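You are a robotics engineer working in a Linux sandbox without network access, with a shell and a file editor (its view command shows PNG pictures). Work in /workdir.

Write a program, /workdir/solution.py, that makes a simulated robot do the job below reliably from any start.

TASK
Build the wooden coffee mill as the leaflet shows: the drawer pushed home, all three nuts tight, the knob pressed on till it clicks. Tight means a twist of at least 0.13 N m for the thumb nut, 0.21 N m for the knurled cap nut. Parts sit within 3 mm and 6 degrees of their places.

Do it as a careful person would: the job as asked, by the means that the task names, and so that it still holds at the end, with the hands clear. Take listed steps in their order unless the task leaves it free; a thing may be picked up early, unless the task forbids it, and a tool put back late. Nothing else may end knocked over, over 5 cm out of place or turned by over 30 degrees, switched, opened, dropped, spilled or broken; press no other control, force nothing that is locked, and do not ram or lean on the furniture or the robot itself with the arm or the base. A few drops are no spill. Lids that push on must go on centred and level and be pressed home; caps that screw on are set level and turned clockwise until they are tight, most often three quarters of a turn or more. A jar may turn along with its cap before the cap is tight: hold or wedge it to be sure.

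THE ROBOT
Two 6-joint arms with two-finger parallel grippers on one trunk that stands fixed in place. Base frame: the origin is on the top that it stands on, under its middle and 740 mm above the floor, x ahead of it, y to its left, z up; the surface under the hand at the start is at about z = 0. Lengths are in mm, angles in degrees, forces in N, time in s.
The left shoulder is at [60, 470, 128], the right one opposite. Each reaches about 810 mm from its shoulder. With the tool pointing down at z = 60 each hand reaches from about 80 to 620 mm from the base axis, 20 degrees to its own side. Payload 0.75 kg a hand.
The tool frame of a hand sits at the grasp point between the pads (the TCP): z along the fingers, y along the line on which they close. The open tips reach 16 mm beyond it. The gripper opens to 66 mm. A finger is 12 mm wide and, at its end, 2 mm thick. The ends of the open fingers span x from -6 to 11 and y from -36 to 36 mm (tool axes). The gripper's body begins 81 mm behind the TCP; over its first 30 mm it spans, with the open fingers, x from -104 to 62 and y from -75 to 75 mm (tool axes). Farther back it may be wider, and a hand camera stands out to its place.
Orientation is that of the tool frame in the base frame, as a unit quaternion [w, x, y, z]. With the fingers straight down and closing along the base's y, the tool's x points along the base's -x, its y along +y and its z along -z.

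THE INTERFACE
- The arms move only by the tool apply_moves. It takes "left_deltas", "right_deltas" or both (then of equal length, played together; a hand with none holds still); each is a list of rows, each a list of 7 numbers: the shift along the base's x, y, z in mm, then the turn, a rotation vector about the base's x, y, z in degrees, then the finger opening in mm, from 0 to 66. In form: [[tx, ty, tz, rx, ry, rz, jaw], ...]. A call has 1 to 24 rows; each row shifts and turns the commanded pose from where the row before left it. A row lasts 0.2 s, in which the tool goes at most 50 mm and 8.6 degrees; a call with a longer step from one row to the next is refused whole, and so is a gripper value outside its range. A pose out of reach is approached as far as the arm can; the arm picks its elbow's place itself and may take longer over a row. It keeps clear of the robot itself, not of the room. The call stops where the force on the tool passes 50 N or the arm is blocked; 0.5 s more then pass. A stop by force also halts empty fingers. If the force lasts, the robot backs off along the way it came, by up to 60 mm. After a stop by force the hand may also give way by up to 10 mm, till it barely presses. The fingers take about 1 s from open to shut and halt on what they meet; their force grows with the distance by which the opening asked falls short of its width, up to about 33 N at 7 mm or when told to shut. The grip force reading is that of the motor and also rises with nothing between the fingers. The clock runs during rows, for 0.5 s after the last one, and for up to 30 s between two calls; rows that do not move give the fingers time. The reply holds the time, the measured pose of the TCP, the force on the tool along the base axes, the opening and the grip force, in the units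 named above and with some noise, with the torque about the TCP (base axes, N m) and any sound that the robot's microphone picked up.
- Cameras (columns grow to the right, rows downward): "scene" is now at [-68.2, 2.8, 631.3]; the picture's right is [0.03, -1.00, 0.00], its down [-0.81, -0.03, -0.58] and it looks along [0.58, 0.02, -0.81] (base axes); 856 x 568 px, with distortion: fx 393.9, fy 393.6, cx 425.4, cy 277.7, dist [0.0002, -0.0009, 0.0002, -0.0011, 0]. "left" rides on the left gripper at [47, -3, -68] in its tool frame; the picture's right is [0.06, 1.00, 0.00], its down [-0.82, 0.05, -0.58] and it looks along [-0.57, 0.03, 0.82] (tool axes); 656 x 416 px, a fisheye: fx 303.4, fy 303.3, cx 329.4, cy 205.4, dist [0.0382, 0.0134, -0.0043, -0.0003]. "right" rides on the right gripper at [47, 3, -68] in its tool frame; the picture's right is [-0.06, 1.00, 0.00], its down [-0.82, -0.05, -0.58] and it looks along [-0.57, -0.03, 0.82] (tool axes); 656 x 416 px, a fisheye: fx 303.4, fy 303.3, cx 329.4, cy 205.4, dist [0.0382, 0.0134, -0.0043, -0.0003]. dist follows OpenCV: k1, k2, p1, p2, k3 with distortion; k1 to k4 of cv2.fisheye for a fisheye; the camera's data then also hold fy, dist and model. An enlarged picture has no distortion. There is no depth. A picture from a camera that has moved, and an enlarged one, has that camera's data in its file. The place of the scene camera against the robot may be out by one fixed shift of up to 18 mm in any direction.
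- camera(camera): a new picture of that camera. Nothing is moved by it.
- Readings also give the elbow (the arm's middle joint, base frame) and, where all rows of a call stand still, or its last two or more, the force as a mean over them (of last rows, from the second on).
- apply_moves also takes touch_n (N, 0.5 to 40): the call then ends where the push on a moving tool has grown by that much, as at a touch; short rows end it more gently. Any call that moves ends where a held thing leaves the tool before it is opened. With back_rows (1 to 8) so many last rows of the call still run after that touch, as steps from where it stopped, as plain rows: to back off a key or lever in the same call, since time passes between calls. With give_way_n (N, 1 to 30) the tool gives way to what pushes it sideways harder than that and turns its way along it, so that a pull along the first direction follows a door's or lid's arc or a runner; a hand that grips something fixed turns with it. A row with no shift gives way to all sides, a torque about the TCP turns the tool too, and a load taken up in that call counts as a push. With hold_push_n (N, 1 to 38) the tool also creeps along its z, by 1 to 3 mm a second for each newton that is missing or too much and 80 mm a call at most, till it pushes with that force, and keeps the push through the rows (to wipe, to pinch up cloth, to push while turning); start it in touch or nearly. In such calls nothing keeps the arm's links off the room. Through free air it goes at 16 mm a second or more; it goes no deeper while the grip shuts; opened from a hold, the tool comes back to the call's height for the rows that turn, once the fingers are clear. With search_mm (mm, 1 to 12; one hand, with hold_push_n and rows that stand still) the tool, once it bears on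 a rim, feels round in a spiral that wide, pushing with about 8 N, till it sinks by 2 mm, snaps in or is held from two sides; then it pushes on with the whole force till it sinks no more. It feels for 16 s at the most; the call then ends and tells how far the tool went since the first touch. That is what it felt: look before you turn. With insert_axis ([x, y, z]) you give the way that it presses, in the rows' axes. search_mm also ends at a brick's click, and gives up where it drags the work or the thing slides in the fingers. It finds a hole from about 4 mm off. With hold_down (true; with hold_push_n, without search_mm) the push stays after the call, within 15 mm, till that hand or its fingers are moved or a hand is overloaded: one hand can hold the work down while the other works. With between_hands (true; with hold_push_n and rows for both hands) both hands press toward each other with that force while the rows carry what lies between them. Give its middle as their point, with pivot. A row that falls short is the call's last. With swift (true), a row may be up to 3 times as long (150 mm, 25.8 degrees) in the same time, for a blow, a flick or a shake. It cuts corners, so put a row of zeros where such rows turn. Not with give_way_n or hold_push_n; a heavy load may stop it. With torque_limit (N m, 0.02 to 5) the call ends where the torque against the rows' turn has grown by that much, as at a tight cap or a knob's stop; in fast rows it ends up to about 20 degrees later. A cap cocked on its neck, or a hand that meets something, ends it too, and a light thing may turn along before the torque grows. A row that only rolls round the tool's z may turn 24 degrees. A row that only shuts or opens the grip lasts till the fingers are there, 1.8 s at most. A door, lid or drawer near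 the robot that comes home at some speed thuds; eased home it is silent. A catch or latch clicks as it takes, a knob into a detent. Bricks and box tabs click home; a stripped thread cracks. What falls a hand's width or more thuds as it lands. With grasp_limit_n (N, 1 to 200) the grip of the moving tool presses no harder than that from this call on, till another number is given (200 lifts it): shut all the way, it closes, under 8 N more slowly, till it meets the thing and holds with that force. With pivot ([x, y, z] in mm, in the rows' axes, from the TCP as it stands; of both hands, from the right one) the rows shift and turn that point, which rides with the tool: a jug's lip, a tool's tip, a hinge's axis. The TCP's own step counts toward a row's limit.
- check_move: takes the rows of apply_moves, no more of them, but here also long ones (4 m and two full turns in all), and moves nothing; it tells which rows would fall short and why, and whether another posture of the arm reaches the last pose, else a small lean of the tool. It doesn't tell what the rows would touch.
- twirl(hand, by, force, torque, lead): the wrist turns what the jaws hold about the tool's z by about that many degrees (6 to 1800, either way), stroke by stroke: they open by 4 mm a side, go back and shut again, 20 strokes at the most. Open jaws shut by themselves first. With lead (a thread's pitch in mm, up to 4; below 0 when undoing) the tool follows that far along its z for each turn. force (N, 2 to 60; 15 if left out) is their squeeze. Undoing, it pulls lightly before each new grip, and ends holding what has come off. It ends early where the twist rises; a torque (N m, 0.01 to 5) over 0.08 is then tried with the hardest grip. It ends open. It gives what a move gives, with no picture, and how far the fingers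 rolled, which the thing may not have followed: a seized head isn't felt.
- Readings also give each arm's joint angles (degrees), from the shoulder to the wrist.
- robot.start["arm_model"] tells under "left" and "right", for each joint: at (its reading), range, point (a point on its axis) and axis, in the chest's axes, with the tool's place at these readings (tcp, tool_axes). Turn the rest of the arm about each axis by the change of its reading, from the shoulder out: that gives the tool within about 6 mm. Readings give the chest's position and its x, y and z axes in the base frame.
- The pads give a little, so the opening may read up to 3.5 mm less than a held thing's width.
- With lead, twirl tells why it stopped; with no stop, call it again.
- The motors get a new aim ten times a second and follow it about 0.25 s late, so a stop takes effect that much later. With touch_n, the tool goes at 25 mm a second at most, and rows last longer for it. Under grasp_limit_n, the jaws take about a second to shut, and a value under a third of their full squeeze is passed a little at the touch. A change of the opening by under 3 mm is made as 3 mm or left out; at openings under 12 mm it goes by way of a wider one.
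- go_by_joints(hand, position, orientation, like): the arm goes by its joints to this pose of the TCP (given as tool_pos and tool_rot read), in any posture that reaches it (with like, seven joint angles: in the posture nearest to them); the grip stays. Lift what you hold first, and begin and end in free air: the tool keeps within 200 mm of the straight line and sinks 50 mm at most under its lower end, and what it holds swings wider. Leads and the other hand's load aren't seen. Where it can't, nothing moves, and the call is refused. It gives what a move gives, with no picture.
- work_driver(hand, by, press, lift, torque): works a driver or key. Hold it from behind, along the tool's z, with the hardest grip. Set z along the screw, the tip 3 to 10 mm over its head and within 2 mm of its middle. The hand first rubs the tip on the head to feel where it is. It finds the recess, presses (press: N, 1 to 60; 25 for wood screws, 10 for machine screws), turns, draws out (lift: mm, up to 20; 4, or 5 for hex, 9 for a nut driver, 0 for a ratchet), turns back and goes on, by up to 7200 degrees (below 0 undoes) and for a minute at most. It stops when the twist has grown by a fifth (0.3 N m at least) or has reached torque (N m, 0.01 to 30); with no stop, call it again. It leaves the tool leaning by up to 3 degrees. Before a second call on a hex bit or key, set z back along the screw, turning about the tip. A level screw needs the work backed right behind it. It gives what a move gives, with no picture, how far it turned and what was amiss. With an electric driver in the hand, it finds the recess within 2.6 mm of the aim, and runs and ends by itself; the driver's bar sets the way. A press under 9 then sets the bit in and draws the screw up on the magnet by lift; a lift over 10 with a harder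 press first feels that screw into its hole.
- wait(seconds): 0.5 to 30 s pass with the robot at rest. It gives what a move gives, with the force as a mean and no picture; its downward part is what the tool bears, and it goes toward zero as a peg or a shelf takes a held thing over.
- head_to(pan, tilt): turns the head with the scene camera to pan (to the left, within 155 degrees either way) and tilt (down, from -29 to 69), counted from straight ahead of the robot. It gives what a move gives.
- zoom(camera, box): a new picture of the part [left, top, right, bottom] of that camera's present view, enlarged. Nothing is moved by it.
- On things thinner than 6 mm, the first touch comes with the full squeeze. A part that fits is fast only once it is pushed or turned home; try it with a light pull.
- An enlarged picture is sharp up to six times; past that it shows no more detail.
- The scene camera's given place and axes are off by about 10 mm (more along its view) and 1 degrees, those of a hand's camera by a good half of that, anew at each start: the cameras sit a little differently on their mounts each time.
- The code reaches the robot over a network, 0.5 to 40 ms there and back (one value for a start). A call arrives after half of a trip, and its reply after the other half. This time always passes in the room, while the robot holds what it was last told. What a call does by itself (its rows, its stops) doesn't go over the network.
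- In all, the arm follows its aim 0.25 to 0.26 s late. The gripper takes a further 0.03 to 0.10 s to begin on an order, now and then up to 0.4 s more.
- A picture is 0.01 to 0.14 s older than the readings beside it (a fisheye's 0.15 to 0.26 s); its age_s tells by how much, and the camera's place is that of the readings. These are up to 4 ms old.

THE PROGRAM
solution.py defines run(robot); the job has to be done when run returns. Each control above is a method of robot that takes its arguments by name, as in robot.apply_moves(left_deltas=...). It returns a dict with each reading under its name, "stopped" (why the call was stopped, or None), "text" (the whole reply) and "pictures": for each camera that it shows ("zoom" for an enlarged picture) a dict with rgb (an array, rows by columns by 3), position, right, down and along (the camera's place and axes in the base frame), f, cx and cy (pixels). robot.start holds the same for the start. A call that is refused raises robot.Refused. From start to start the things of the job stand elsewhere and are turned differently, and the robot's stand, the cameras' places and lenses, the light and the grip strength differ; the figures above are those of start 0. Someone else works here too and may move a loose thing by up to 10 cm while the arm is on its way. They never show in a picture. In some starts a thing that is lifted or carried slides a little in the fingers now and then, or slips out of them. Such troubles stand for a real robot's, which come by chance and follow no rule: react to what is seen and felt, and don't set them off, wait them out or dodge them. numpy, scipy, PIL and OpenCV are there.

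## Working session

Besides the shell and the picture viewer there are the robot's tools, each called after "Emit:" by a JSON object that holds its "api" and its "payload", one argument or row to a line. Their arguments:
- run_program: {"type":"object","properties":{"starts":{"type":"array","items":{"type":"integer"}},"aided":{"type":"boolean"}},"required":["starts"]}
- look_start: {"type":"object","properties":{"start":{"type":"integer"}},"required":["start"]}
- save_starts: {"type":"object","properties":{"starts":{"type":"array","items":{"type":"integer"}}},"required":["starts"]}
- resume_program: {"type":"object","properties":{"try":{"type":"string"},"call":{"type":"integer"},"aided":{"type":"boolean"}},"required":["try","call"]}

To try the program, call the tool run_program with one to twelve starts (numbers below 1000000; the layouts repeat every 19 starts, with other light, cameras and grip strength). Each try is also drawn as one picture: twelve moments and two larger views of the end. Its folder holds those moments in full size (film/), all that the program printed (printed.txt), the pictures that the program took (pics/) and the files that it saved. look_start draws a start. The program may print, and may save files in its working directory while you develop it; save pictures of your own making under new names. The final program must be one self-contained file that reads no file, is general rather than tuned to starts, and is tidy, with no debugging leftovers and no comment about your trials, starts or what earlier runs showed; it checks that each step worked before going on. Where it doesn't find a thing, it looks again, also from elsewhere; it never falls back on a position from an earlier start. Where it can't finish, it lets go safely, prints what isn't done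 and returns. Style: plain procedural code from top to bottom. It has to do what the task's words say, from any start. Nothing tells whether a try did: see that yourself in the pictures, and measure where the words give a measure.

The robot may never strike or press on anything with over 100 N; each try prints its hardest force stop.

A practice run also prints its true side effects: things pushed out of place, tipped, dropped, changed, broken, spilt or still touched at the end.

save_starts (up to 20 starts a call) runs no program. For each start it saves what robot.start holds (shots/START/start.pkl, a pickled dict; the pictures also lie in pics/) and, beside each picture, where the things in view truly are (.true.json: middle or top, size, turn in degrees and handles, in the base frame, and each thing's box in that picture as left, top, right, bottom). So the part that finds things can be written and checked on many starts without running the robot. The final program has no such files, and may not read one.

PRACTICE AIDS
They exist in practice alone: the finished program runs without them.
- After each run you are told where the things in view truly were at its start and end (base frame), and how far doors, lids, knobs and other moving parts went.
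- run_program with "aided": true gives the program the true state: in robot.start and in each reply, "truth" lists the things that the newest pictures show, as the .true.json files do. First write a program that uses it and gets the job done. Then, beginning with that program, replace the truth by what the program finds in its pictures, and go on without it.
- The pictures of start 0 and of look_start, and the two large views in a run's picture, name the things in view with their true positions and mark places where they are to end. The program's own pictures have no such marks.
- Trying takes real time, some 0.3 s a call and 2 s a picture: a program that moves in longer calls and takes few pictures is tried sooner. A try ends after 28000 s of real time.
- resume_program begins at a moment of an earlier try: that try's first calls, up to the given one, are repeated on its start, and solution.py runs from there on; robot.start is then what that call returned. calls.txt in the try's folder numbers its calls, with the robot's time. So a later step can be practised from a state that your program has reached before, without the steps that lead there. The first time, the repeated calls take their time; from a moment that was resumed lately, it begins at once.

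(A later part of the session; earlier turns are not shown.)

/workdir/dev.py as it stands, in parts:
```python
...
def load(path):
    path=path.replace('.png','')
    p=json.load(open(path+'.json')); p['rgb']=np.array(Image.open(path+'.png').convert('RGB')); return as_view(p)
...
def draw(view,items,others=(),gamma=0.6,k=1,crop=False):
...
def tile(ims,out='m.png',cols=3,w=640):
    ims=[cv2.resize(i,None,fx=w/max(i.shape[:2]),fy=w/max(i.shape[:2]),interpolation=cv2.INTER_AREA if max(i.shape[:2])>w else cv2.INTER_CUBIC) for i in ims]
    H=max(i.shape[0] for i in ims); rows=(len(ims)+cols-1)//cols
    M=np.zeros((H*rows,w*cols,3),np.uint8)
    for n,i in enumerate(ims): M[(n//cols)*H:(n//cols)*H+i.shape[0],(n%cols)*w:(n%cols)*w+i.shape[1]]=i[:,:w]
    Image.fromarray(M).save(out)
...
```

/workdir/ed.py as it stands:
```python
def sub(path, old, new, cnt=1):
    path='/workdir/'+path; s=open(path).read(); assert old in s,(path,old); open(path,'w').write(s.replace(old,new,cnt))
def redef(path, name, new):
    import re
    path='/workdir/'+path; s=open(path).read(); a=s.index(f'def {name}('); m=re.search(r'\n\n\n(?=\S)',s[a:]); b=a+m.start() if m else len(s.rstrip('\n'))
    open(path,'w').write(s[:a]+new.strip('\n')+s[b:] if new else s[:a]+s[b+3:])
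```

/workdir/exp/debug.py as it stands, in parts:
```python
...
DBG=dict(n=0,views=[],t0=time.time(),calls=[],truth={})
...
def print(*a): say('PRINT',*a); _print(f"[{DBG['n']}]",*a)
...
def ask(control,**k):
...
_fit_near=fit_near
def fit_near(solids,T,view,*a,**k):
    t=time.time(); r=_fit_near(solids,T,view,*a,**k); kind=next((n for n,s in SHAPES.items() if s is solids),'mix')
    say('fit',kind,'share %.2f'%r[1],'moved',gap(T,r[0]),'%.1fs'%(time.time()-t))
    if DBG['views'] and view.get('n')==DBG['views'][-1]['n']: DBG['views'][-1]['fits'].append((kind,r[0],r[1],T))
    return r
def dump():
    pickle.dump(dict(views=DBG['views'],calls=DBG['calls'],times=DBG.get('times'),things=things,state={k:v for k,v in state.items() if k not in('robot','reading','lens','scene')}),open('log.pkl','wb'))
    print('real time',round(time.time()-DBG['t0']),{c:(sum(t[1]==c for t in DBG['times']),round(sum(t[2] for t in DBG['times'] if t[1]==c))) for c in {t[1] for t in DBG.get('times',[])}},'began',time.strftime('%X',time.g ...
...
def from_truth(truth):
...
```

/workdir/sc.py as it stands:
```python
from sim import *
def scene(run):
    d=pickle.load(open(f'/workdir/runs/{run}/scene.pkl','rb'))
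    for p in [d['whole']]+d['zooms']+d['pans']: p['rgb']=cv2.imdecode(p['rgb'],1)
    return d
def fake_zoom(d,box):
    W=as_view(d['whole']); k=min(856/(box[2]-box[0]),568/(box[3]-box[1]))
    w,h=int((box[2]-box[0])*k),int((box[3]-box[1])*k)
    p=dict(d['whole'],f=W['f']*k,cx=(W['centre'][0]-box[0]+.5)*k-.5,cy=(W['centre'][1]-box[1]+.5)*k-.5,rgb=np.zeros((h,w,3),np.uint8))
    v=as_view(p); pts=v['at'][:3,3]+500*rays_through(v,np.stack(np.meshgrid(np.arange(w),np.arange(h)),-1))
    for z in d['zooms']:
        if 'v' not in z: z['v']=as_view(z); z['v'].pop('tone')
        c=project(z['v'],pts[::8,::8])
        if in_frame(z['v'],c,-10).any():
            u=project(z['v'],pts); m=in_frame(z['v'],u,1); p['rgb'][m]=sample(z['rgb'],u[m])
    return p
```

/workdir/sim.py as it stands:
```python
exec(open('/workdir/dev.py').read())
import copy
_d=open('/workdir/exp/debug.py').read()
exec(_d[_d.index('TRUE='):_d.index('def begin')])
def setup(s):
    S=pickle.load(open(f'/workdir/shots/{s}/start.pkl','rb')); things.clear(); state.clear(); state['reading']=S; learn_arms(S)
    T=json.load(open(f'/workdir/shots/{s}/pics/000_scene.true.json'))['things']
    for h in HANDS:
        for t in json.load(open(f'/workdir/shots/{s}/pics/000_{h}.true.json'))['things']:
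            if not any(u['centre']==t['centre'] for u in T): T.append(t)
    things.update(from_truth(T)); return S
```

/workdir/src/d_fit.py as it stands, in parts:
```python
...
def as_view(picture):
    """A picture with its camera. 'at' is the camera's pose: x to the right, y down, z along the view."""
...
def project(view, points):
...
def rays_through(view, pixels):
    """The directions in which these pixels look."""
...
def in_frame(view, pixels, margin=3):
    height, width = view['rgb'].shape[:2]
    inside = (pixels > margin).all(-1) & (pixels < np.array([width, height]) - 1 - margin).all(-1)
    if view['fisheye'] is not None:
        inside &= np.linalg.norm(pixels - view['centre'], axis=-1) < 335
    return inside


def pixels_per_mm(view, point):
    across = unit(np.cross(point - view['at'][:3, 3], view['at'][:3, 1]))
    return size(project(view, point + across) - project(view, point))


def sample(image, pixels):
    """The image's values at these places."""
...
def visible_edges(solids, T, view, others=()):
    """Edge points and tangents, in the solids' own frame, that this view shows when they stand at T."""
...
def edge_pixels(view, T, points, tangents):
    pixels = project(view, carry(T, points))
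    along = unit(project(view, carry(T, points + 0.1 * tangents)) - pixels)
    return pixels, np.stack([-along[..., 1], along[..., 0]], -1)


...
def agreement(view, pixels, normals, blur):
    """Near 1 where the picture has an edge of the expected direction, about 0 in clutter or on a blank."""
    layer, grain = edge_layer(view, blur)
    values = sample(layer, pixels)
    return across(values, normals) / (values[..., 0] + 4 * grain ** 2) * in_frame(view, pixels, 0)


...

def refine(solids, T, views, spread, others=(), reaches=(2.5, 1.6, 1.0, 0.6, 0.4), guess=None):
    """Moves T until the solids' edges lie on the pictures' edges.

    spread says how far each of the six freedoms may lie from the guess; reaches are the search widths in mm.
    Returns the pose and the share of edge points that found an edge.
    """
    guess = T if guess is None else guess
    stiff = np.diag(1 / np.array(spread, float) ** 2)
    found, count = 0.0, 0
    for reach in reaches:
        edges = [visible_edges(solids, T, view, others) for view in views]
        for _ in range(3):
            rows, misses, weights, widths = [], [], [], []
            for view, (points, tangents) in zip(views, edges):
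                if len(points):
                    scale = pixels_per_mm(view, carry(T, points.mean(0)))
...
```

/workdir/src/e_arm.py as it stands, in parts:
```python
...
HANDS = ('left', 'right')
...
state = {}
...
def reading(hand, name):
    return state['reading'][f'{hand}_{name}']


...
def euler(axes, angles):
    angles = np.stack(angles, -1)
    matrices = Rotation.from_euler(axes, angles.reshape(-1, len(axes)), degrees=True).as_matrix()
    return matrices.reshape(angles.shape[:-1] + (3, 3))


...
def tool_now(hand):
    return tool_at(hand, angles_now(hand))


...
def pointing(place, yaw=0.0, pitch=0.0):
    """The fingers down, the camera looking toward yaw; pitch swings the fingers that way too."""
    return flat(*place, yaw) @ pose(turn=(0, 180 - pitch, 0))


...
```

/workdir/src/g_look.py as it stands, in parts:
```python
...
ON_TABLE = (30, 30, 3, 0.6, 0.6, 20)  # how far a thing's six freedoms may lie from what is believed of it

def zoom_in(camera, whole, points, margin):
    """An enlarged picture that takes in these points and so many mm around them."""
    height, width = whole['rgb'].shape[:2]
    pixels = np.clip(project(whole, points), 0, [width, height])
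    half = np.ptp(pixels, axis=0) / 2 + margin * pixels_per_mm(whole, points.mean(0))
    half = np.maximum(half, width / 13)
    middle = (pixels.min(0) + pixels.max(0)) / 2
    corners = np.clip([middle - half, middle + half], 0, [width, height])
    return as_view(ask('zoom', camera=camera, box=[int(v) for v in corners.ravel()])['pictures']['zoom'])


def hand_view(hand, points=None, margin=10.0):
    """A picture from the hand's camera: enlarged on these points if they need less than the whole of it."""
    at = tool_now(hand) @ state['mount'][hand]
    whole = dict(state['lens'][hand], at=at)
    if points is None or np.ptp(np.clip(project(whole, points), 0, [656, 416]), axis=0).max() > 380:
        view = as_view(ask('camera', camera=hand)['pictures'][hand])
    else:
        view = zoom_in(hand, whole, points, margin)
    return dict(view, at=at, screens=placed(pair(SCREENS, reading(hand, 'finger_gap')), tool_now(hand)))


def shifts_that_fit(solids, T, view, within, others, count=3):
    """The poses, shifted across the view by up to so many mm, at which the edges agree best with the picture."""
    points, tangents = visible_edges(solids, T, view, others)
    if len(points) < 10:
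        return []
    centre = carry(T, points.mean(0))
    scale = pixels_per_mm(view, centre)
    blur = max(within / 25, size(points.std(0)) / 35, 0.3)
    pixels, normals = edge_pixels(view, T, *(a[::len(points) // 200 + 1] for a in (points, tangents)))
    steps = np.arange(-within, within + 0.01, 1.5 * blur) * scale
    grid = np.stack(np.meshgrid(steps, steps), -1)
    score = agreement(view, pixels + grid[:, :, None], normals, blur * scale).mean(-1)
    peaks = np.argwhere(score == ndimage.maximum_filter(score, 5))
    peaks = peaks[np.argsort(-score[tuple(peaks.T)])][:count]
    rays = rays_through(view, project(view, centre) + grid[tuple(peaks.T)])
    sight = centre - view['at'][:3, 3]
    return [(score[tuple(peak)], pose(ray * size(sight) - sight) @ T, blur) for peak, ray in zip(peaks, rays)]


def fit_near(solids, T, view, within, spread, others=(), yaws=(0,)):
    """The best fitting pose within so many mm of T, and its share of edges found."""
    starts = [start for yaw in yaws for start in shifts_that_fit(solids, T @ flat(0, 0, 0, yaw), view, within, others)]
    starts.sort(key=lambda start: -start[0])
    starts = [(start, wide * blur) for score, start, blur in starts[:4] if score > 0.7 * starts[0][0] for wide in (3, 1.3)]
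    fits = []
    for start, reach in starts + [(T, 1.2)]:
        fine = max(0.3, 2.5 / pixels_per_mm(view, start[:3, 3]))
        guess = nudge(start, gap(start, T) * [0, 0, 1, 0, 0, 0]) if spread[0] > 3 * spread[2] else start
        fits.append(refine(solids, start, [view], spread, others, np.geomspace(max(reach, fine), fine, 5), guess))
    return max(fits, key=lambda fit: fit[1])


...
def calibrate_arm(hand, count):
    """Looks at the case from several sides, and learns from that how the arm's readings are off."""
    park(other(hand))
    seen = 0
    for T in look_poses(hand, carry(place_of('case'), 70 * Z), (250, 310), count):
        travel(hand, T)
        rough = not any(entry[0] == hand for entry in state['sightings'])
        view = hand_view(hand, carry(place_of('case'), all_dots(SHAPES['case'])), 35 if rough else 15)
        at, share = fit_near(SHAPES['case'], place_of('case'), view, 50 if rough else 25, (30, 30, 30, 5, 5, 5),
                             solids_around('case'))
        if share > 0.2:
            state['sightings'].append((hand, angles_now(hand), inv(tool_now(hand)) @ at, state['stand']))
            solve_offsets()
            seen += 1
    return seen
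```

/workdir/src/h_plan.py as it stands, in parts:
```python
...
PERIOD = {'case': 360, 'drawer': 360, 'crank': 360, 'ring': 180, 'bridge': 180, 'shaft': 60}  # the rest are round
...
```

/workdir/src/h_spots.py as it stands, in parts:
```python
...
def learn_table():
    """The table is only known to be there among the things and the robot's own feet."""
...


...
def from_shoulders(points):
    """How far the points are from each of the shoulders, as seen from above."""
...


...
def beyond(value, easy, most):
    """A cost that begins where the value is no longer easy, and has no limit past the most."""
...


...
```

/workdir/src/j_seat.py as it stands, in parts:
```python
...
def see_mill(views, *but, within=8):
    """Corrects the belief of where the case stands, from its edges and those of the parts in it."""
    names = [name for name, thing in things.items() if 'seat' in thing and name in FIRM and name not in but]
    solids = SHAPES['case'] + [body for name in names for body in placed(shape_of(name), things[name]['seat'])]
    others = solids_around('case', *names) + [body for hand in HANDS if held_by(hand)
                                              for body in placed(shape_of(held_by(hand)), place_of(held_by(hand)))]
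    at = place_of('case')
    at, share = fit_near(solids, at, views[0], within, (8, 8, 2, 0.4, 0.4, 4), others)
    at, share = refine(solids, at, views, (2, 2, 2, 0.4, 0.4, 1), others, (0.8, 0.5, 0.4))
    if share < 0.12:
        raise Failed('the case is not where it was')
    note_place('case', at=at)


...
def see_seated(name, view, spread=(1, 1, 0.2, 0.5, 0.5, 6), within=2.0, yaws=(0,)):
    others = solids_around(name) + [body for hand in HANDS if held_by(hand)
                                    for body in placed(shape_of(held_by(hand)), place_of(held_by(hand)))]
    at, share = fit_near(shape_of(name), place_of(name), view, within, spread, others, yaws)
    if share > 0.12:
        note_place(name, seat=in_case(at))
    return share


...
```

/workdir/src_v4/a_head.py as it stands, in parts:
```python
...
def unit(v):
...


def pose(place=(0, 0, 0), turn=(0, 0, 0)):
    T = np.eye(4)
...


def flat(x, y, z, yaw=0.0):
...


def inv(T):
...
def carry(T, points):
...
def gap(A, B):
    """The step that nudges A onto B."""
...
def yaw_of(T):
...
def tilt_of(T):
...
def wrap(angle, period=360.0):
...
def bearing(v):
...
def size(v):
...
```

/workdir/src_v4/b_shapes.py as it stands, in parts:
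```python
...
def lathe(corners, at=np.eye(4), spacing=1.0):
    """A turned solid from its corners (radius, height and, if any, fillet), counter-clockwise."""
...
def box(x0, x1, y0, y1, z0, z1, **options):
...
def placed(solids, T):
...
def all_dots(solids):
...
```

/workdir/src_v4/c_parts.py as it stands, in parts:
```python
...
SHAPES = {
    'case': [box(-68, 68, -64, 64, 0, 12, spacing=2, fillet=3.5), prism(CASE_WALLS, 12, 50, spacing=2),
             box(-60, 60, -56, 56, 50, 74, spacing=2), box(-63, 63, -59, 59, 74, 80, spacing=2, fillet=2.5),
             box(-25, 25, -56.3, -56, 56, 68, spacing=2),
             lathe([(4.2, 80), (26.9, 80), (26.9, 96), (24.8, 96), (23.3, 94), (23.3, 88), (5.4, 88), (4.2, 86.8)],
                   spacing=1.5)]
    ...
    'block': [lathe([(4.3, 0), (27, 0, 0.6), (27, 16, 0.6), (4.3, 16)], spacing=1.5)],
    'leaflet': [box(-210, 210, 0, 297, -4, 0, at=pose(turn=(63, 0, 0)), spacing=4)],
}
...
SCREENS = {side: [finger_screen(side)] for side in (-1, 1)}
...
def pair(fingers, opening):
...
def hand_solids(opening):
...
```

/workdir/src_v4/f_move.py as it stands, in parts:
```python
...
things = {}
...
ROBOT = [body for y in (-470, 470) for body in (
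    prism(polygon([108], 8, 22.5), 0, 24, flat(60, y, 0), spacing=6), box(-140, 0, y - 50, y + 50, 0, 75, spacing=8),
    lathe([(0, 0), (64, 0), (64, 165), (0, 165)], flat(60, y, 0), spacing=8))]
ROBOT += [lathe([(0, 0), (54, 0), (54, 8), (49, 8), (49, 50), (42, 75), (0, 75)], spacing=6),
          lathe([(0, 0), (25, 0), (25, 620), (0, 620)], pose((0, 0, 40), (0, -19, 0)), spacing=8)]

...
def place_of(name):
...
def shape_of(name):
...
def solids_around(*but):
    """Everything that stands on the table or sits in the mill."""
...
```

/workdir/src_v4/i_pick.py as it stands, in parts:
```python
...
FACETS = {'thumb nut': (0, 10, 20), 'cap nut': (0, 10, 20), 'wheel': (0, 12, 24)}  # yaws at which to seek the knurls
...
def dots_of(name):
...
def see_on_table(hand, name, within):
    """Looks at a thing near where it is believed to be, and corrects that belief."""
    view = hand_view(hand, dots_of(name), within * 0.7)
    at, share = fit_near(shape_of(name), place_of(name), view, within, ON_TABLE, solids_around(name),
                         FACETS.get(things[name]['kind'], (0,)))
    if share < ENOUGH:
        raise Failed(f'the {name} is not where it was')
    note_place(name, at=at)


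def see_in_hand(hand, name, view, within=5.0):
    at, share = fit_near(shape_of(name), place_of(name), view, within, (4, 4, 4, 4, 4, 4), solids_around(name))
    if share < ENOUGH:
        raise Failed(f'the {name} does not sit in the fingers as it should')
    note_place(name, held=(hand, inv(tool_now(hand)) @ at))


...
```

View /workdir/m.png

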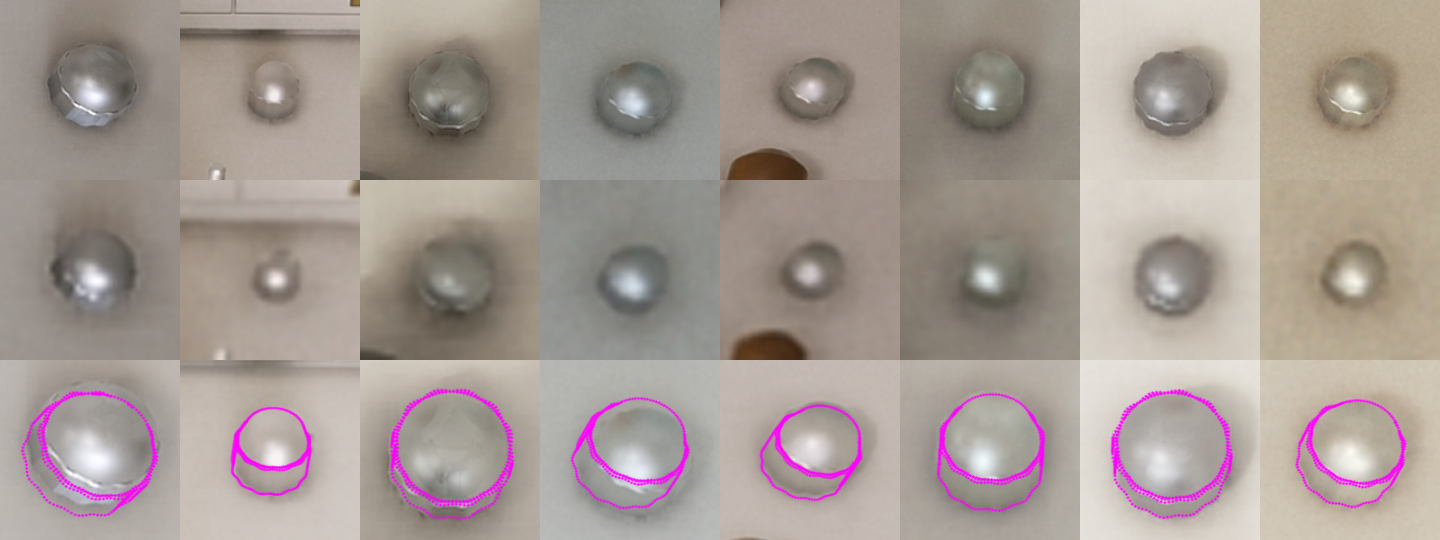

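```bash
cd /workdir && python3 - <<'E'
from ed import *
redef('src/g_look.py','fit_near','''
def spun(T, yaws):
    return [T @ flat(0, 0, 0, yaw) for yaw in yaws]


def fit_near(solids, poses, view, within, spread, others=()):
    """The best fitting pose within so many mm of one of these, and its share of edges found."""
    starts = [start for T in poses for start in shifts_that_fit(solids, T, view, within, others)]
    starts.sort(key=lambda start: -start[0])
    starts = [(start, wide * blur) for score, start, blur in starts[:4] if score > 0.7 * starts[0][0] for wide in (3, 1.3)]
    fits = []
    for start, reach in starts + [(poses[0], 1.2)]:
        fine = max(0.3, 2.5 / pixels_per_mm(view, start[:3, 3]))
        fits.append(refine(solids, start, [view], spread, others, np.geomspace(max(reach, fine), fine, 5)))
    return max(fits, key=lambda fit: fit[1])
''')
redef('src/g_look.py','shifts_that_fit','''
def shifts_that_fit(solids, T, view, within, others, level):
    """The poses, shifted across the view by up to so many mm, at which the edges agree best with the picture.

    They keep their height if they are to stay level, or else their distance from the camera.
    """
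    points, tangents = visible_edges(solids, T, view, others)
    if len(points) < 20:
        return []
    centre = carry(T, points.mean(0))
    scale = pixels_per_mm(view, centre)
    blur = max(within / 25, size(points.std(0)) / 35, 0.3, 1 / scale)
    pixels, normals = edge_pixels(view, T, *(a[::len(points) // 200 + 1] for a in (points, tangents)))
    steps = np.arange(-within, within + 0.01, 1.5 * blur) * scale
    grid = np.stack(np.meshgrid(steps, steps), -1)
    score = agreement(view, pixels + grid[:, :, None], normals, blur * scale).mean(-1)
    peaks = np.argwhere(score == ndimage.maximum_filter(score, 5))
    peaks = peaks[np.argsort(-score[tuple(peaks.T)])][:3]
    rays = rays_through(view, project(view, centre) + grid[tuple(peaks.T)])
    sight = centre - view['at'][:3, 3]
    rays *= sight[2] / rays[:, 2:] if level and rays[:, 2].max() < -0.4 else size(sight)
    return [(score[tuple(peak)], pose(ray - sight) @ T, blur) for peak, ray in zip(peaks, rays)]
''')
sub('src/g_look.py',"    starts = [start for T in poses for start in shifts_that_fit(solids, T, view, within, others)]","    level = spread[0] > 3 * spread[2]\n    starts = [start for T in poses for start in shifts_that_fit(solids, T, view, within, others, level)]")
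sub('src/g_look.py',"fit_near(SHAPES['case'], place_of('case'),","fit_near(SHAPES['case'], [place_of('case')],")
sub('src/d_fit.py',", guess=None):","):")
sub('src/d_fit.py',"may lie from the guess;","may lie from T;")
sub('src/d_fit.py',"""    guess = T if guess is None else guess
    stiff = np.diag""","""    guess, stiff = T, np.diag""")
sub('src/g_look.py',"""    return as_view(ask('zoom', camera=camera, box=[int(v) for v in corners.ravel()])['pictures']['zoom'])""","""    picture = ask('zoom', camera=whole['camera'], box=[int(v) for v in corners.ravel()])['pictures']['zoom']
    return dict(as_view(picture), at=whole['at'], screens=whole['screens'])""")
sub('src/g_look.py',"def zoom_in(camera, whole,","def zoom_in(whole,")
redef('src/g_look.py','hand_view','''
def hand_view(hand, points=None, margin=10.0):
    """A picture from the hand's camera: enlarged on these points if they need less than the whole of it."""
    known = dict(camera=hand, at=tool_now(hand) @ state['mount'][hand],
                 screens=placed(pair(SCREENS, reading(hand, 'finger_gap')), tool_now(hand)))
    whole = dict(state['lens'][hand], **known)
    if points is None or np.ptp(np.clip(project(whole, points), 0, whole['rgb'].shape[1::-1]), axis=0).max() > 380:
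        return dict(as_view(ask('camera', camera=hand)['pictures'][hand]), **known)
    return zoom_in(whole, points, margin)
''')
sub('src/i_pick.py',"""fit_near(shape_of(name), place_of(name), view, within, ON_TABLE, solids_around(name),
                         FACETS.get(things[name]['kind'], (0,)))""","""fit_near(shape_of(name), spun(place_of(name), FACETS.get(things[name]['kind'], [0])), view, within,
                         ON_TABLE, solids_around(name))""")
sub('src/i_pick.py',"fit_near(shape_of(name), place_of(name), view, within, (4","fit_near(shape_of(name), [place_of(name)], view, within, (4")
sub('src/j_seat.py',"fit_near(solids, at, views[0]","fit_near(solids, [at], views[0]")
sub('src/j_seat.py',"fit_near(shape_of(name), place_of(name), view, within, spread, others, yaws)","fit_near(shape_of(name), spun(place_of(name), yaws), view, within, spread, others)")
sub('exp/debug.py',"r=_fit_near(solids,T,view,*a,**k);","r=_fit_near(solids,T,view,*a,**k); T=T[0];")
E
cat > src/h_zfind.py <<'E'
# ---------------------------------------------------------------- finding things on the table
# A tint is a colour against the table's, in logarithms: how bright, how much redder than green, greener than blue.

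IRON, STEEL = (-1.45, 0.04, 0.04), (-0.35, 0, 0.02)
TINTS = {'case': IRON, 'drawer': (-0.9, 0.37, 0.43), 'hopper': (-1.2, -0.5, 0.3), 'bridge': IRON, 'crank': IRON,
         'wheel': (-1.2, 1.1, 0.4), 'collar': (-0.8, -0.35, -0.45), 'thumb nut': (-0.7, 0.2, 0.95),
         'knob': (-0.95, 0.3, 0.25), 'block': (-0.2, 0.07, 0.28), 'ring': STEEL, 'shaft': STEEL, 'cap nut': STEEL}
RESTS = {'case': [0], 'drawer': [0, 90, 180, 270], 'hopper': [0, 75, 180], 'bridge': [0], 'crank': [0, 90, 270],
         'knob': [83, 0, 180], 'ring': [0, 90, 180], 'shaft': [0, 96], 'cap nut': [0, 90, 180]}  # tilts; else 0 or 90
PLATES = [box(-185, 185, y - 120, y + 120, 0, 3, spacing=30) for y in (-470, 470)]  # dark, under the arms
CELL = 2.5
GRID = np.stack(np.meshgrid(np.arange(-500, 800, CELL), np.arange(-700, 700, CELL), 0.0), -1)[:, :, 0]

# The leaflet's title and pictures: middle, half width and half height on the sheet.
INK = ([(-45, 276, 155, 10), (-166, 25, 9, 20), (-84, 25, 9, 20), (20, 28, 27, 30), (144, 31, 28, 28)]
       + [(u, v, 27, 24) for u in range(-164, 165, 82) for v in (110, 202)]
       + [(u, v, 15, 8) for u in range(-123, 124, 82) for v in (162, 251)])


def free_pixels(view):
    """Where the picture shows neither the robot nor a thing that is already known."""
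    covered = np.zeros(view['rgb'].shape[:2], np.uint8)
    hands = [body for hand in HANDS for body in placed(hand_solids(reading(hand, 'finger_gap')), tool_now(hand))]
    for body in solids_around() + ROBOT + PLATES + hands:
        dots = all_dots([body])
        dots = dots[carry(inv(view['at']), dots)[:, 2] > 25]
        if len(dots):
            cv2.fillConvexPoly(covered, cv2.convexHull(project(view, dots).astype(np.int32)), 1)
    return cv2.dilate(covered, np.ones((7, 7), np.uint8)) == 0


def on_grid(view, image, height):
    """The image as it would lie on a level at this height; zero where the view doesn't reach."""
    pixels = project(view, GRID + height * Z)
    return sample(image.astype(np.float32), pixels) * in_frame(view, pixels)


def soft(image, width):
    return cv2.GaussianBlur(image, (0, 0), width)


def table_cells(margin):
    mask = np.ones(GRID.shape[:2], np.uint8)
    cv2.fillConvexPoly(mask, ((state['table'] - GRID[0, 0, :2]) / CELL).astype(np.int32), 0)
    return cv2.distanceTransform(mask, cv2.DIST_L2, 5) * CELL <= margin


def likely_spots(view, kind):
    """Places where the view shows a patch of this kind's tint and size that stands out on all sides."""
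    free, dots = free_pixels(view), all_dots(SHAPES[kind])
    height, width = dots[:, 2].max() / (8 if kind == 'shaft' else 2), np.ptp(dots, axis=0)[:2].max() / 3 / CELL
    bare = (on_grid(view, free, 0) > 0.9) & table_cells(0)
    if bare.sum() < 500:
        return []
    logs = np.log(view['rgb'].astype(np.float32) + 12)
    red, green, blue = np.moveaxis(logs - np.median(sample(logs, project(view, GRID[bare])), 0), -1, 0)
    tints, tint = np.dstack([(red + green + blue) / 3, red - green, green - blue]), np.array(TINTS[kind])
    likeness = np.exp(-0.5 * (((tints - tint) / [0.45, *[0.06 + 0.25 * size(tint[1:])] * 2]) ** 2).sum(-1))
    slopes = np.array([cv2.Sobel(soft(logs, 1.0), cv2.CV_32F, dx, 1 - dx) / 8 for dx in (1, 0)])
    slopes /= np.sqrt((slopes ** 2).sum((0, 3)) + 0.05 ** 2)[..., None]
    xx, yy, xy = (soft(on_grid(view, (slopes[i] * slopes[j]).sum(-1) * free, height), width)
                  for i, j in ((0, 0), (1, 1), (0, 1)))
    score = soft(on_grid(view, likeness * free, height), width) * np.sqrt(np.abs(xx + yy - np.hypot(xx - yy, 2 * xy)))
    score *= from_shoulders(GRID).min(0) < 740
    peaks = (score == ndimage.maximum_filter(score, int(2 * width) + 5)) & (score > max(0.02, 0.3 * score.max()))
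    DBG['scores'] = np.sort(score[peaks])[::-1]
    return GRID[peaks][np.argsort(-score[peaks])][:4]


def rests(kind, spot):
    """The poses in which a thing of this kind may rest with its middle over the spot."""
    poses = []
    for tilt in RESTS.get(kind, [0, 90]):
        T = pose(turn=tilt * (X if kind == 'crank' else -Y))
        dots = carry(T, all_dots(SHAPES[kind]))
        low, high = dots.min(0), dots.max(0)
        period = 360 if tilt % 180 else 180 if kind == 'case' else PERIOD.get(kind, 1)
        poses += [flat(*spot[:2], -low[2], yaw) @ pose((low + high) * [-0.5, -0.5, 0]) @ T
                  for yaw in np.arange(0, period, np.clip(700 / size((high - low)[:2]), 5, 20))]
    return poses


def fit_at(view, kind, spot, within=None, spread=ON_TABLE):
    """Enlarges the view on a spot, and fits a thing of this kind there."""
    poses, dots = rests(kind, spot), all_dots(SHAPES[kind])
    within = within or 6 + 0.25 * np.ptp(dots, axis=0).max()
    close = zoom_in(view, carry(np.array(poses), dots[::10]).reshape(-1, 3), within + 5)
    return fit_near(SHAPES[kind], poses, close, within, spread, solids_around() + ROBOT)


def fit_leaflet(view):
    """The upright pose at which the leaflet's ink matches the picture best, and how well, up to 1."""
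    sheet = np.stack(np.meshgrid(np.arange(-205, 206, 12), np.arange(0, 285, 12), 0.0), -1).reshape(-1, 3)
    ink = sum((0.5 + 0.5 * np.tanh(([w, h] - np.abs(sheet[:, :2] - [u, v])) / 8)).prod(1) for u, v, w, h in INK)
    sheet, dark = carry(SHAPES['leaflet'][0]['at'], sheet), -soft(view['tone'].mean(2), 3)

    def match(places, step):
        poses = np.tile(np.eye(4), (len(places), 1, 1))
        poses[:, :3, :3], poses[:, :2, 3] = euler('Z', [places[:, 2]]), places[:, :2]
        pixels = project(view, carry(poses, sheet[::step]))
        seen, values = in_frame(view, pixels), sample(dark, pixels)
        values = (values - (values * seen).sum(1, keepdims=True) / (seen.sum(1, keepdims=True) + 1e-9)) * seen
        return unit(values) @ unit(ink[::step] - ink[::step].mean())

    spots = GRID[::5, ::5].reshape(-1, 3)
    spots = spots[in_frame(view, project(view, spots)) & (np.linalg.norm(spots, axis=1) < 850)]
    places = [np.c_[spots[:, :2], bearing(spots.T) - 90 + turn] for turn in range(-45, 46, 6)]
    scores = np.concatenate([match(some, 8) for some in places])
    steps = np.stack(np.meshgrid(*[np.arange(-2, 3)] * 3), -1).reshape(-1, 3) * [3, 3, 1.5]
    places = (np.vstack(places)[np.argsort(-scores)[:30], None] + steps).reshape(-1, 3)
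    scores = match(places, 1)
    x, y, yaw = places[scores.argmax()]
    return flat(x, y, 0, yaw), scores.max()
E
cat > an22.py <<'E'
from sc import *
import sim
sim.DBG=DBG={}
for s in map(int,sys.argv[1:]):
    d=scene(f'029_start{s}'); setup(s); TR=dict(copy.deepcopy(things),**({'leaflet':from_truth(d['truth'])['leaflet']} if s==3 else {})); things.clear(); learn_table()
    sim.tool_now=lambda h: pointing(state['shoulder'][h]*[1,1,0]+[260,0,230],0,10)
    W=dict(as_view(d['whole']),camera='scene'); sim.ask=lambda c,camera,box: dict(pictures=dict(zoom=fake_zoom(d,box)))
    t=time.time(); at,sc=fit_leaflet(W); print('START',s,'leaflet %.2f'%sc,gap(at,TR['leaflet']['at'])[[0,1,5]] if 'leaflet' in TR else '','%.0fs'%(time.time()-t),[round(float(fit_leaflet(as_view(p))[1]),2) for p in d['pans']] if s in(0,8) else '')
    if sc>.55: things['leaflet']=dict(kind='leaflet',at=at)
    for kind in list(TINTS)[:8]+list(TINTS)[7:]:
        t=time.time(); out=[]; fits=[]
        for i,spot in enumerate(likely_spots(W,kind)):
            at,sh=fit_at(W,kind,spot,None,(30,30,30,3,3,20) if kind=='case' else ON_TABLE); fits.append((sh,at))
            mid=all_dots(SHAPES[kind]).mean(0); tr=min((v['at'] for v in TR.values() if v['kind']==kind),key=lambda T:size(carry(T,mid)-carry(at,mid)))
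            e=size(carry(tr,mid)-carry(at,mid)); tl=tilt_of(inv(tr)@at); yw=abs(wrap(yaw_of(inv(tr)@at),{'case':180,'shaft':1}.get(kind,PERIOD.get(kind,1))))
            out.append(f"{'OK' if e<(45 if kind=='case' else 8) else 'x'}{'(tilt %d yaw %d)'%(tl,yw) if e<15 and max(tl,yw)>10 else ''} {DBG['scores'][i]*100:.0f}/{sh*100:.0f}")
        print('  ',kind,', '.join(out),'%.0fs'%(time.time()-t),end=' |')
        if fits:
            sh,at=max(fits,key=lambda f:f[0])
            if kind=='case':
                K=TR['case']['at']@flat(0,0,0,180*round(yaw_of(inv(TR['case']['at'])@at)/180))@inv(at); W['at']=K@W['at']; at=K@at
                if 'leaflet' in things: things['leaflet']['at']=fit_leaflet(W)[0]; print('leaf',gap(things['leaflet']['at'],TR['leaflet']['at'])[[0,1,5]].round(),end='')
            if sh>.2: things[kind+(' 2' if kind in things else '')]=dict(kind=kind,at=at)
    print()
E
(python3 an22.py 0 2 > o1.txt 2>&1 &  python3 an22.py 4 8 > o2.txt 2>&1; wait); cat o1.txt o2.txt
```

```text
START 0 leaflet 0.63 [-2.6  12.62  0.66] 3s [0.27, 0.43, 0.41, 0.26]
   case OK 28/40, x 10/9 5s |leaf [-3. -3.  2.]   drawer OK 17/48, x 5/37 11s |   hopper OK 33/47 2s |   bridge x 6/14, OK 4/65, x 2/15, x 2/14 4s |   crank x 7/33, x 3/19, OK 3/59, x 2/7 13s |   wheel OK 38/33 1s |   collar OK 37/53 1s |   thumb nut OK 37/42, OK 36/52 1s |   thumb nut OK 37/42 1s |   knob OK 42/41, OK 41/41, x 22/9, x 21/8 3s |   block OK 42/26 1s |   ring x 44/26, OK(tilt 0 yaw 16) 41/50, OK 39/49, x 28/13 7s |   shaft OK 54/38, x 37/13, x 34/16, x 29/9 8s |   cap nut x 36/24, x 31/24, x 30/38, x 30/22 4s |
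START 2 leaflet 0.67 [-26.19   4.79   2.5 ] 2s 
   case OK 40/36 2s |leaf [-4.  1.  1.]   drawer OK 15/46, x 8/7, x 4/20 17s |   hopper OK 25/52 2s |   bridge OK 4/58, x 3/14, x 3/6, x 2/9 4s |   crank OK 4/47, x 3/20, x 3/17, x 2/29 12s |   wheel OK 12/33 1s |   collar OK 31/45 1s |   thumb nut OK 43/43, OK 43/44 1s |   thumb nut OK 43/43 1s |   knob OK 53/39, x 43/5, x 17/9, x 17/2 3s |   block x 46/28, x 21/5, x 20/11, x 20/12 3s |   ring x 55/8, OK 51/42, x 46/57, x 37/9 6s |   shaft x 66/8, x 59/9, x 56/9, OK 47/26 7s |   cap nut OK 68/18, x 60/22, x 56/21, x 55/20 3s |
START 4 leaflet 0.64 [-5.68 -8.57  1.74] 2s 
   case OK 37/41 3s |leaf [-5. -3.  2.]   drawer OK 20/58 6s |   hopper OK 28/46 2s |   bridge x 4/15, OK 4/49, x 2/8 4s |   crank OK 5/57, x 3/6 7s |   wheel x(tilt 89 yaw 0) 27/9 1s |   collar OK 20/44 1s |   thumb nut OK 49/41, OK 42/49 1s |   thumb nut OK 49/41 1s |   knob OK 33/29, x 30/8, x 12/7, x 11/9 4s |   block x 42/27, x 29/9, x 27/32, x 27/4 3s |   ring x 53/18, OK(tilt 179 yaw 54) 52/15, x 52/4, OK(tilt 0 yaw 49) 51/37 7s |   shaft OK 66/30, x 62/4, OK 54/29, x 47/17 7s |   cap nut x(tilt 90 yaw 0) 61/10, x 47/33, x 38/8, x 38/6 3s |
START 8 leaflet 0.38  2s [0.31, 0.31, 0.47, 0.59]
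   case OK 32/37 2s |   drawer OK 18/57, x 18/28, x 17/16, x 15/4 23s |   hopper OK 9/48 2s |   bridge x 7/13, x 3/10, OK 3/53, x 2/14 5s |   crank x 8/42, x 5/17, OK 3/60 10s |   wheel OK 13/36 1s |   collar OK 33/53 1s |   thumb nut OK 16/48, OK 9/46, x 6/3 2s |   thumb nut OK 9/46, x 6/3, x 5/19, x 4/16 3s |   knob x 55/6, x 52/7, x 51/4, x 50/5 4s |   block OK 23/19, x 15/4, x 13/5, x 11/8 3s |   ring x 30/8, x 27/7, x 27/8, x 20/4 7s |   shaft x 39/14, x 36/3, x 32/8, x 31/6 7s |   cap nut x 44/7, x 40/7, x 33/16, x 31/17 4s |
```

```bash
cd /workdir && cat > an23.py <<'E'
from sc import *
import sim
sim.DBG=DBG={}; ims=[]
for s in map(int,sys.argv[1:]):
    d=scene(f'029_start{s}'); setup(s); TR=copy.deepcopy(things)
    sim.tool_now=lambda h: pointing(state['shoulder'][h]*[1,1,0]+[260,0,230],0,10)
    W=dict(as_view(d['whole']),camera='scene'); sim.ask=lambda c,camera,box: dict(pictures=dict(zoom=fake_zoom(d,box)))
    at,sh=fit_near(SHAPES['case'],[place_of('case')],zoom_in(W,dots_of('case'),50),50,(30,30,30,3,3,5)); W['at']=place_of('case')@inv(at)@W['at']
    learn_table()
    for n in ('block','ring','shaft','cap nut','knob','crank'): things.pop(n)
    im=W['rgb'].copy(); im[~free_pixels(W)]=im[~free_pixels(W)]//2+np.array([0,0,100],np.uint8)
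    for k,c in (('block',(255,255,0)),('cap nut',(255,0,255)),('crank',(0,255,0)),('knob',(255,0,0))):
        for i,p in enumerate(likely_spots(W,k)): cv2.circle(im,tuple(project(W,p).astype(int)),12-2*i,c,1)
    ims.append(im)
tile(ims,cols=2,w=856)
E
python3 an23.py 4 8
```

```text
(no output)
```

View /workdir/m.png

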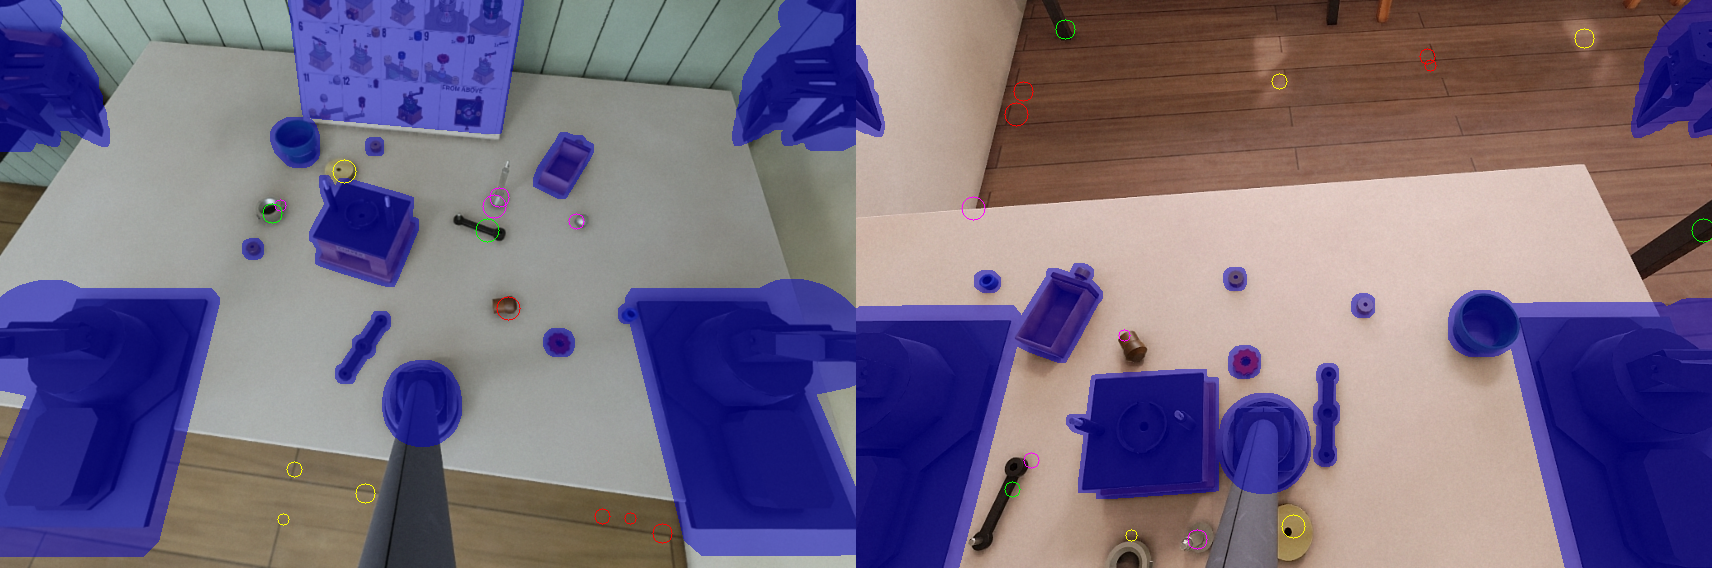

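```bash
cd /workdir && python3 - <<'E'
from ed import *
sub('src/f_move.py',"lathe([(0, 0), (25, 0), (25, 620), (0, 620)], pose((0, 0, 40), (0, -19, 0)), spacing=8)]","lathe([(0, 0), *[(25, z) for z in range(0, 621, 20)], (0, 620)], pose((0, 0, 40), (0, -19, 0)), spacing=8)]")
sub('src/c_parts.py',"box(-210, 210, 0, 297, -4, 0, at=pose(turn=(63, 0, 0)), spacing=4)","box(-215, 215, 0, 308, -5, 0, at=pose(turn=(63, 0, 0)), spacing=4)")
redef('src/h_zfind.py','likely_spots','''
def likeness(tints, tint):
    return np.exp(-0.5 * (((tints - tint) / [0.45, *[0.06 + 0.25 * size(tint[1:])] * 2]) ** 2).sum(-1))


def likely_spots(view, kind):
    """Places where the view shows a patch of this kind's tint and size, with edges all round and table beyond."""
    free, dots = free_pixels(view), all_dots(SHAPES[kind])
    height, width = dots[:, 2].max() / (8 if kind == 'shaft' else 2), np.ptp(dots, axis=0)[:2].max() / 3 / CELL
    bare = (on_grid(view, free, 0) > 0.9) & table_cells(0)
    if bare.sum() < 500:
        return []
    logs = np.log(view['rgb'].astype(np.float32) + 12)
    red, green, blue = np.moveaxis(logs - np.median(sample(logs, project(view, GRID[bare])), 0), -1, 0)
    tints = np.dstack([(red + green + blue) / 3, red - green, green - blue])
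    slopes = np.array([cv2.Sobel(soft(logs, 1.0), cv2.CV_32F, dx, 1 - dx) / 8 for dx in (1, 0)])
    slopes /= np.sqrt((slopes ** 2).sum((0, 3)) + 0.05 ** 2)[..., None]
    xx, yy, xy = (soft(on_grid(view, (slopes[i] * slopes[j]).sum(-1) * free, height), width)
                  for i, j in ((0, 0), (1, 1), (0, 1)))
    table, seen = (soft(on_grid(view, image * free, height), 2 * width + 6) for image in (likeness(tints, (-0.1, 0, 0)), 1))
    score = soft(on_grid(view, likeness(tints, TINTS[kind]) * free, height), width) * (table / (seen + 0.05)) ** 2
    score *= np.sqrt(np.abs(xx + yy - 0.9 * np.hypot(xx - yy, 2 * xy))) * (from_shoulders(GRID).min(0) < 740)
    peaks = (score == ndimage.maximum_filter(score, int(2 * width) + 9)) & (score > max(0.004, 0.2 * score.max()))
    DBG['scores'] = np.sort(score[peaks])[::-1]
    return GRID[peaks][np.argsort(-score[peaks])][:4]
''')
sub('src/h_zfind.py',"""        period = 360 if tilt % 180 else 180 if kind == 'case' else PERIOD.get(kind, 1)
        poses += [flat(*spot[:2], -low[2], yaw) @ pose((low + high) * [-0.5, -0.5, 0]) @ T
                  for yaw in np.arange(0, period, np.clip(700 / size((high - low)[:2]), 5, 20))]
""","""        yaws = FACETS.get(kind, [0])
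        if tilt % 180 or kind in PERIOD:
            yaws = np.arange(0, 360 if tilt % 180 else PERIOD[kind], np.clip(800 / size((high - low)[:2]), 5, 20))
        poses += [flat(*spot[:2], -low[2], yaw) @ pose((low + high) * [-0.5, -0.5, 0]) @ T for yaw in yaws]
""")
sub('src/h_zfind.py',"""    return fit_near(SHAPES[kind], poses, close, within, spread, solids_around() + ROBOT)
""","""    at, share = fit_near(SHAPES[kind], poses, close, within, spread, solids_around() + ROBOT)
    pixels = project(view, carry(at, dots))
    return at, share * min(1.0, (sample(free_pixels(view).astype(np.float32), pixels) * in_frame(view, pixels)).mean() / 0.7)
""")
E
sed -i 's/e<(45 if kind==.case. else 8)/e<(45 if kind=="case" else 7)/; s/else .x.}/else "x%d"%min(e,99)}/' an22.py
(python3 an22.py 1 3 5 > o1.txt 2>&1 &  python3 an22.py 4 8 6 > o2.txt 2>&1; wait); cat o1.txt o2.txt
```

```text
START 1 leaflet 0.60 [ 22.13 -19.71  -1.75] 2s 
   case OK 7/43 3s |leaf [-3. -1. -0.]   drawer OK 6/54, x99 2/25, x99 1/9 14s |   hopper OK 8/51 2s |   bridge OK 2/46, x99 2/16, x99 2/4, x99 2/13 4s |   crank OK 3/58, x99 3/14, x99 2/34 9s |   wheel OK 11/34 1s |   collar OK 20/54 1s |   thumb nut OK 22/51, OK 22/49 2s |   thumb nut OK 22/49 1s |   knob OK 14/37, x99 4/14, x99 3/8, x99 3/9 3s |   block OK 17/29, x99 7/16, x99 6/8, x99 5/7 3s |   ring x99 36/4, x99 32/16, OK(tilt 0 yaw 82) 31/45, x99 15/9 7s |   shaft x99 42/4, OK 40/36, x99 21/10, x99 17/16 7s |   cap nut OK(tilt 179 yaw 0) 44/27, x99 23/11, x99 19/14, x99 18/6 4s |
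Traceback (most recent call last):
  File "/workdir/an22.py", line 5, in <module>
    d=scene(f'029_start{s}'); setup(s); TR=dict(copy.deepcopy(things),**({'leaflet':from_truth(d['truth'])['leaflet']} if s==3 else {})); things.clear(); learn_table()
                                                                                    ~~~~~~~~~~~~~~~~~~~~~~^^^^^^^^^^^
KeyError: 'leaflet'
START 4 leaflet 0.64 [-8.6  -8.21  1.74] 2s 
   case OK 11/42 3s |leaf [-8. -2.  2.]   drawer OK 10/58 5s |   hopper OK 8/45 2s |   bridge x99 3/14, OK 3/49, x99 1/7 3s |   crank OK 4/57, x99 2/8 6s |   wheel OK 17/32 1s |   collar OK 14/20 1s |   thumb nut OK 23/49, OK 20/41 2s |   thumb nut OK 20/41 1s |   knob OK 20/29 1s |   block x25 14/27, x99 6/15, x99 6/14, x99 5/6 3s |   ring x99 42/4, x99 39/13, OK(tilt 179 yaw 51) 32/15, x99 25/20 6s |   shaft x99 49/4, OK 47/30, x64 36/13, x99 30/3 7s |   cap nut x10(tilt 90 yaw 0) 48/10, x99 32/21, x99 27/16, x99 27/16 4s |
START 8 leaflet 0.38  2s [0.31, 0.31, 0.47, 0.59]
   case OK 6/37 3s |   drawer OK 6/57, x99 2/18 9s |   hopper OK 3/47 1s |   bridge OK 1/53, x99 1/14 2s |   crank OK 1/61 3s |   wheel OK 6/36, x99 1/7 2s |   collar OK 18/53 1s |   thumb nut OK 7/48, OK 4/46, x99 2/16 2s |   thumb nut OK 4/46, x99 2/16, x99 1/4 2s |   knob OK 12/45, x99 9/9, x99 4/7 2s |   block OK 4/9, x99 4/2, x99 3/9, x99 2/11 3s |   ring x99 14/7, x99 12/8, x99 11/11, x99 9/1 6s |   shaft x99 17/12, x99 13/2, x99 12/4, x99 12/0 7s |   cap nut x99 19/8, x99 15/2, x99 13/8, x99 12/5 4s |
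START 6 leaflet 0.60 [  8.71 -12.27   3.04] 1s 
   case OK 8/37 3s |leaf [-4. -9.  0.]   drawer OK 5/43, x99 2/5 9s |   hopper OK 7/53 1s |   bridge OK 2/52, x99 2/13, x99 1/7, x99 1/7 4s |   crank OK 3/55, x99 1/10, x99 1/27 8s |   wheel OK 20/35 1s |   collar OK 16/49 1s |   thumb nut OK 11/44, OK 10/47 1s |   thumb nut OK 11/44 1s |   knob OK 13/38, OK 13/38 2s |   block OK 10/23, x93 5/10, x99 3/5, x99 3/15 3s |   ring OK 22/46, x99 16/38, x99 15/21, x99 13/6 6s |   shaft x99 20/4, x99 18/4, x99 15/13, x99 14/0 7s |   cap nut x99 22/30, x99 19/1, x99 15/16, x99 15/31 4s |
```

```bash
cd /workdir && python3 - <<'E'
from ed import *
sub('an22.py',"TR=dict(copy.deepcopy(things),**({'leaflet':from_truth(d['truth'])['leaflet']} if s==3 else {}))","TR=copy.deepcopy(things)")
sub('an22.py',"; print('leaf',gap(things['leaflet']['at'],TR['leaflet']['at'])[[0,1,5]].round(),end='')","")
sub('an22.py',"            out.append(","""            if e>7 and kind!='case' and (sh>.22 or i==0): ims.append(cv2.putText(cv2.resize(draw(zoom_in(W,carry(at,all_dots(SHAPES[kind])),30),[(SHAPES[kind],at)],solids_around()+ROBOT),(260,260),interpolation=cv2.INTER_AREA),f'{s} {kind} #{i} {sh:.2f}',(3,15),0,.55,(255,255,0),2))
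            out.append(""")
sub('an22.py',"sim.DBG=DBG={}","sim.DBG=DBG={}; ims=[]")
open('an22.py','a').write("pickle.dump(ims,open(f'ims{sys.argv[1]}.pkl','wb'))\n")
E
(python3 an22.py 1 3 5 > o1.txt 2>&1 &  python3 an22.py 4 6 9 > o2.txt 2>&1; wait); cat o1.txt o2.txt | grep -A1 "START [359]"; python3 -c "
from dev import *
tile(sum([pickle.load(open(f'ims{k}.pkl','rb')) for k in (1,4)],[]),cols=6,w=260)"
```

```text
START 3 leaflet 0.58  2s 
   case OK 9/45, x99 4/10, x99 2/4, x99 2/5 11s |   drawer OK 6/49, x99 2/4 10s |   hopper OK 7/54 1s |   bridge OK 3/49, x99 2/15, x99 2/9, x99 1/14 4s |   crank x99 3/9, OK 3/61, x99 1/6, x99 1/25 12s |   wheel OK 10/33, x99 3/14 2s |   collar OK 18/56 1s |   thumb nut OK 19/53, OK 18/53 2s |   thumb nut OK 18/53 1s |   knob OK 18/41, x99 4/11 2s |   block OK 17/24, x99 5/5, x99 5/7, x99 4/18 4s |   ring x99 23/3, OK 23/44, x99 22/40, x99 19/14 6s |   shaft x99 23/6, x99 23/8, x67 23/25, x99 22/2 7s |   cap nut x99 25/11, x99 25/12, x8(tilt 179 yaw 0) 21/12, x99 17/6 4s |
START 5 leaflet 0.73 [-19.35  11.89  -1.11] 2s 
   case OK 10/38, x99 3/5 6s |   drawer OK 7/44, x99 5/15, x99 2/41 14s |   hopper OK 7/47 2s |   bridge x99 3/16, OK 2/57, x99 2/14, x99 2/6 4s |   crank x99 3/30, x99 3/7, OK 3/47, x99 1/8 11s |   wheel OK 19/31 1s |   collar OK 24/43 1s |   thumb nut OK 14/49, x99 5/16, OK 3/15 2s |   thumb nut x99 5/16, OK 3/15, x82 2/11 2s |   knob x99 12/9, OK 12/38, OK 11/38, x99 8/10 3s |   block OK 14/32, x99 7/15, x99 6/8, x99 5/14 3s |   ring x99 35/6, OK(tilt 0 yaw 65) 27/42, OK(tilt 0 yaw 75) 27/41, x99 26/17 6s |   shaft x99 42/11, x66 29/24, x99 23/1, OK 23/36 7s |   cap nut OK 42/24, x99 24/10, x64 24/17, x99 24/10 4s |
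--
START 9 leaflet 0.64 [ 16.36 -13.     3.43] 2s 
   case OK 4/37, x99 3/9, x99 1/3 9s |   drawer OK 5/40, x99 2/4 10s |   hopper OK 3/45 1s |   bridge OK 2/52, x99 1/12, x99 1/7 3s |   crank OK 2/53, x99 1/9 7s |   wheel OK 20/32 1s |   collar OK 25/41 1s |   thumb nut OK 26/39, OK 23/46 2s |   thumb nut OK 26/39 1s |   knob OK 11/29, x99 3/16 2s |   block OK 8/23, x99 6/5, x99 5/10, x99 5/17 3s |   ring x99 36/3, OK(tilt 0 yaw 59) 20/10, x99 19/16, x99 12/11 6s |   shaft x99 43/5, OK 23/29, x99 18/5, x99 15/0 7s |   cap nut x8(tilt 179 yaw 0) 44/16, x99 18/14, x99 17/6, x99 16/14 4s |
```

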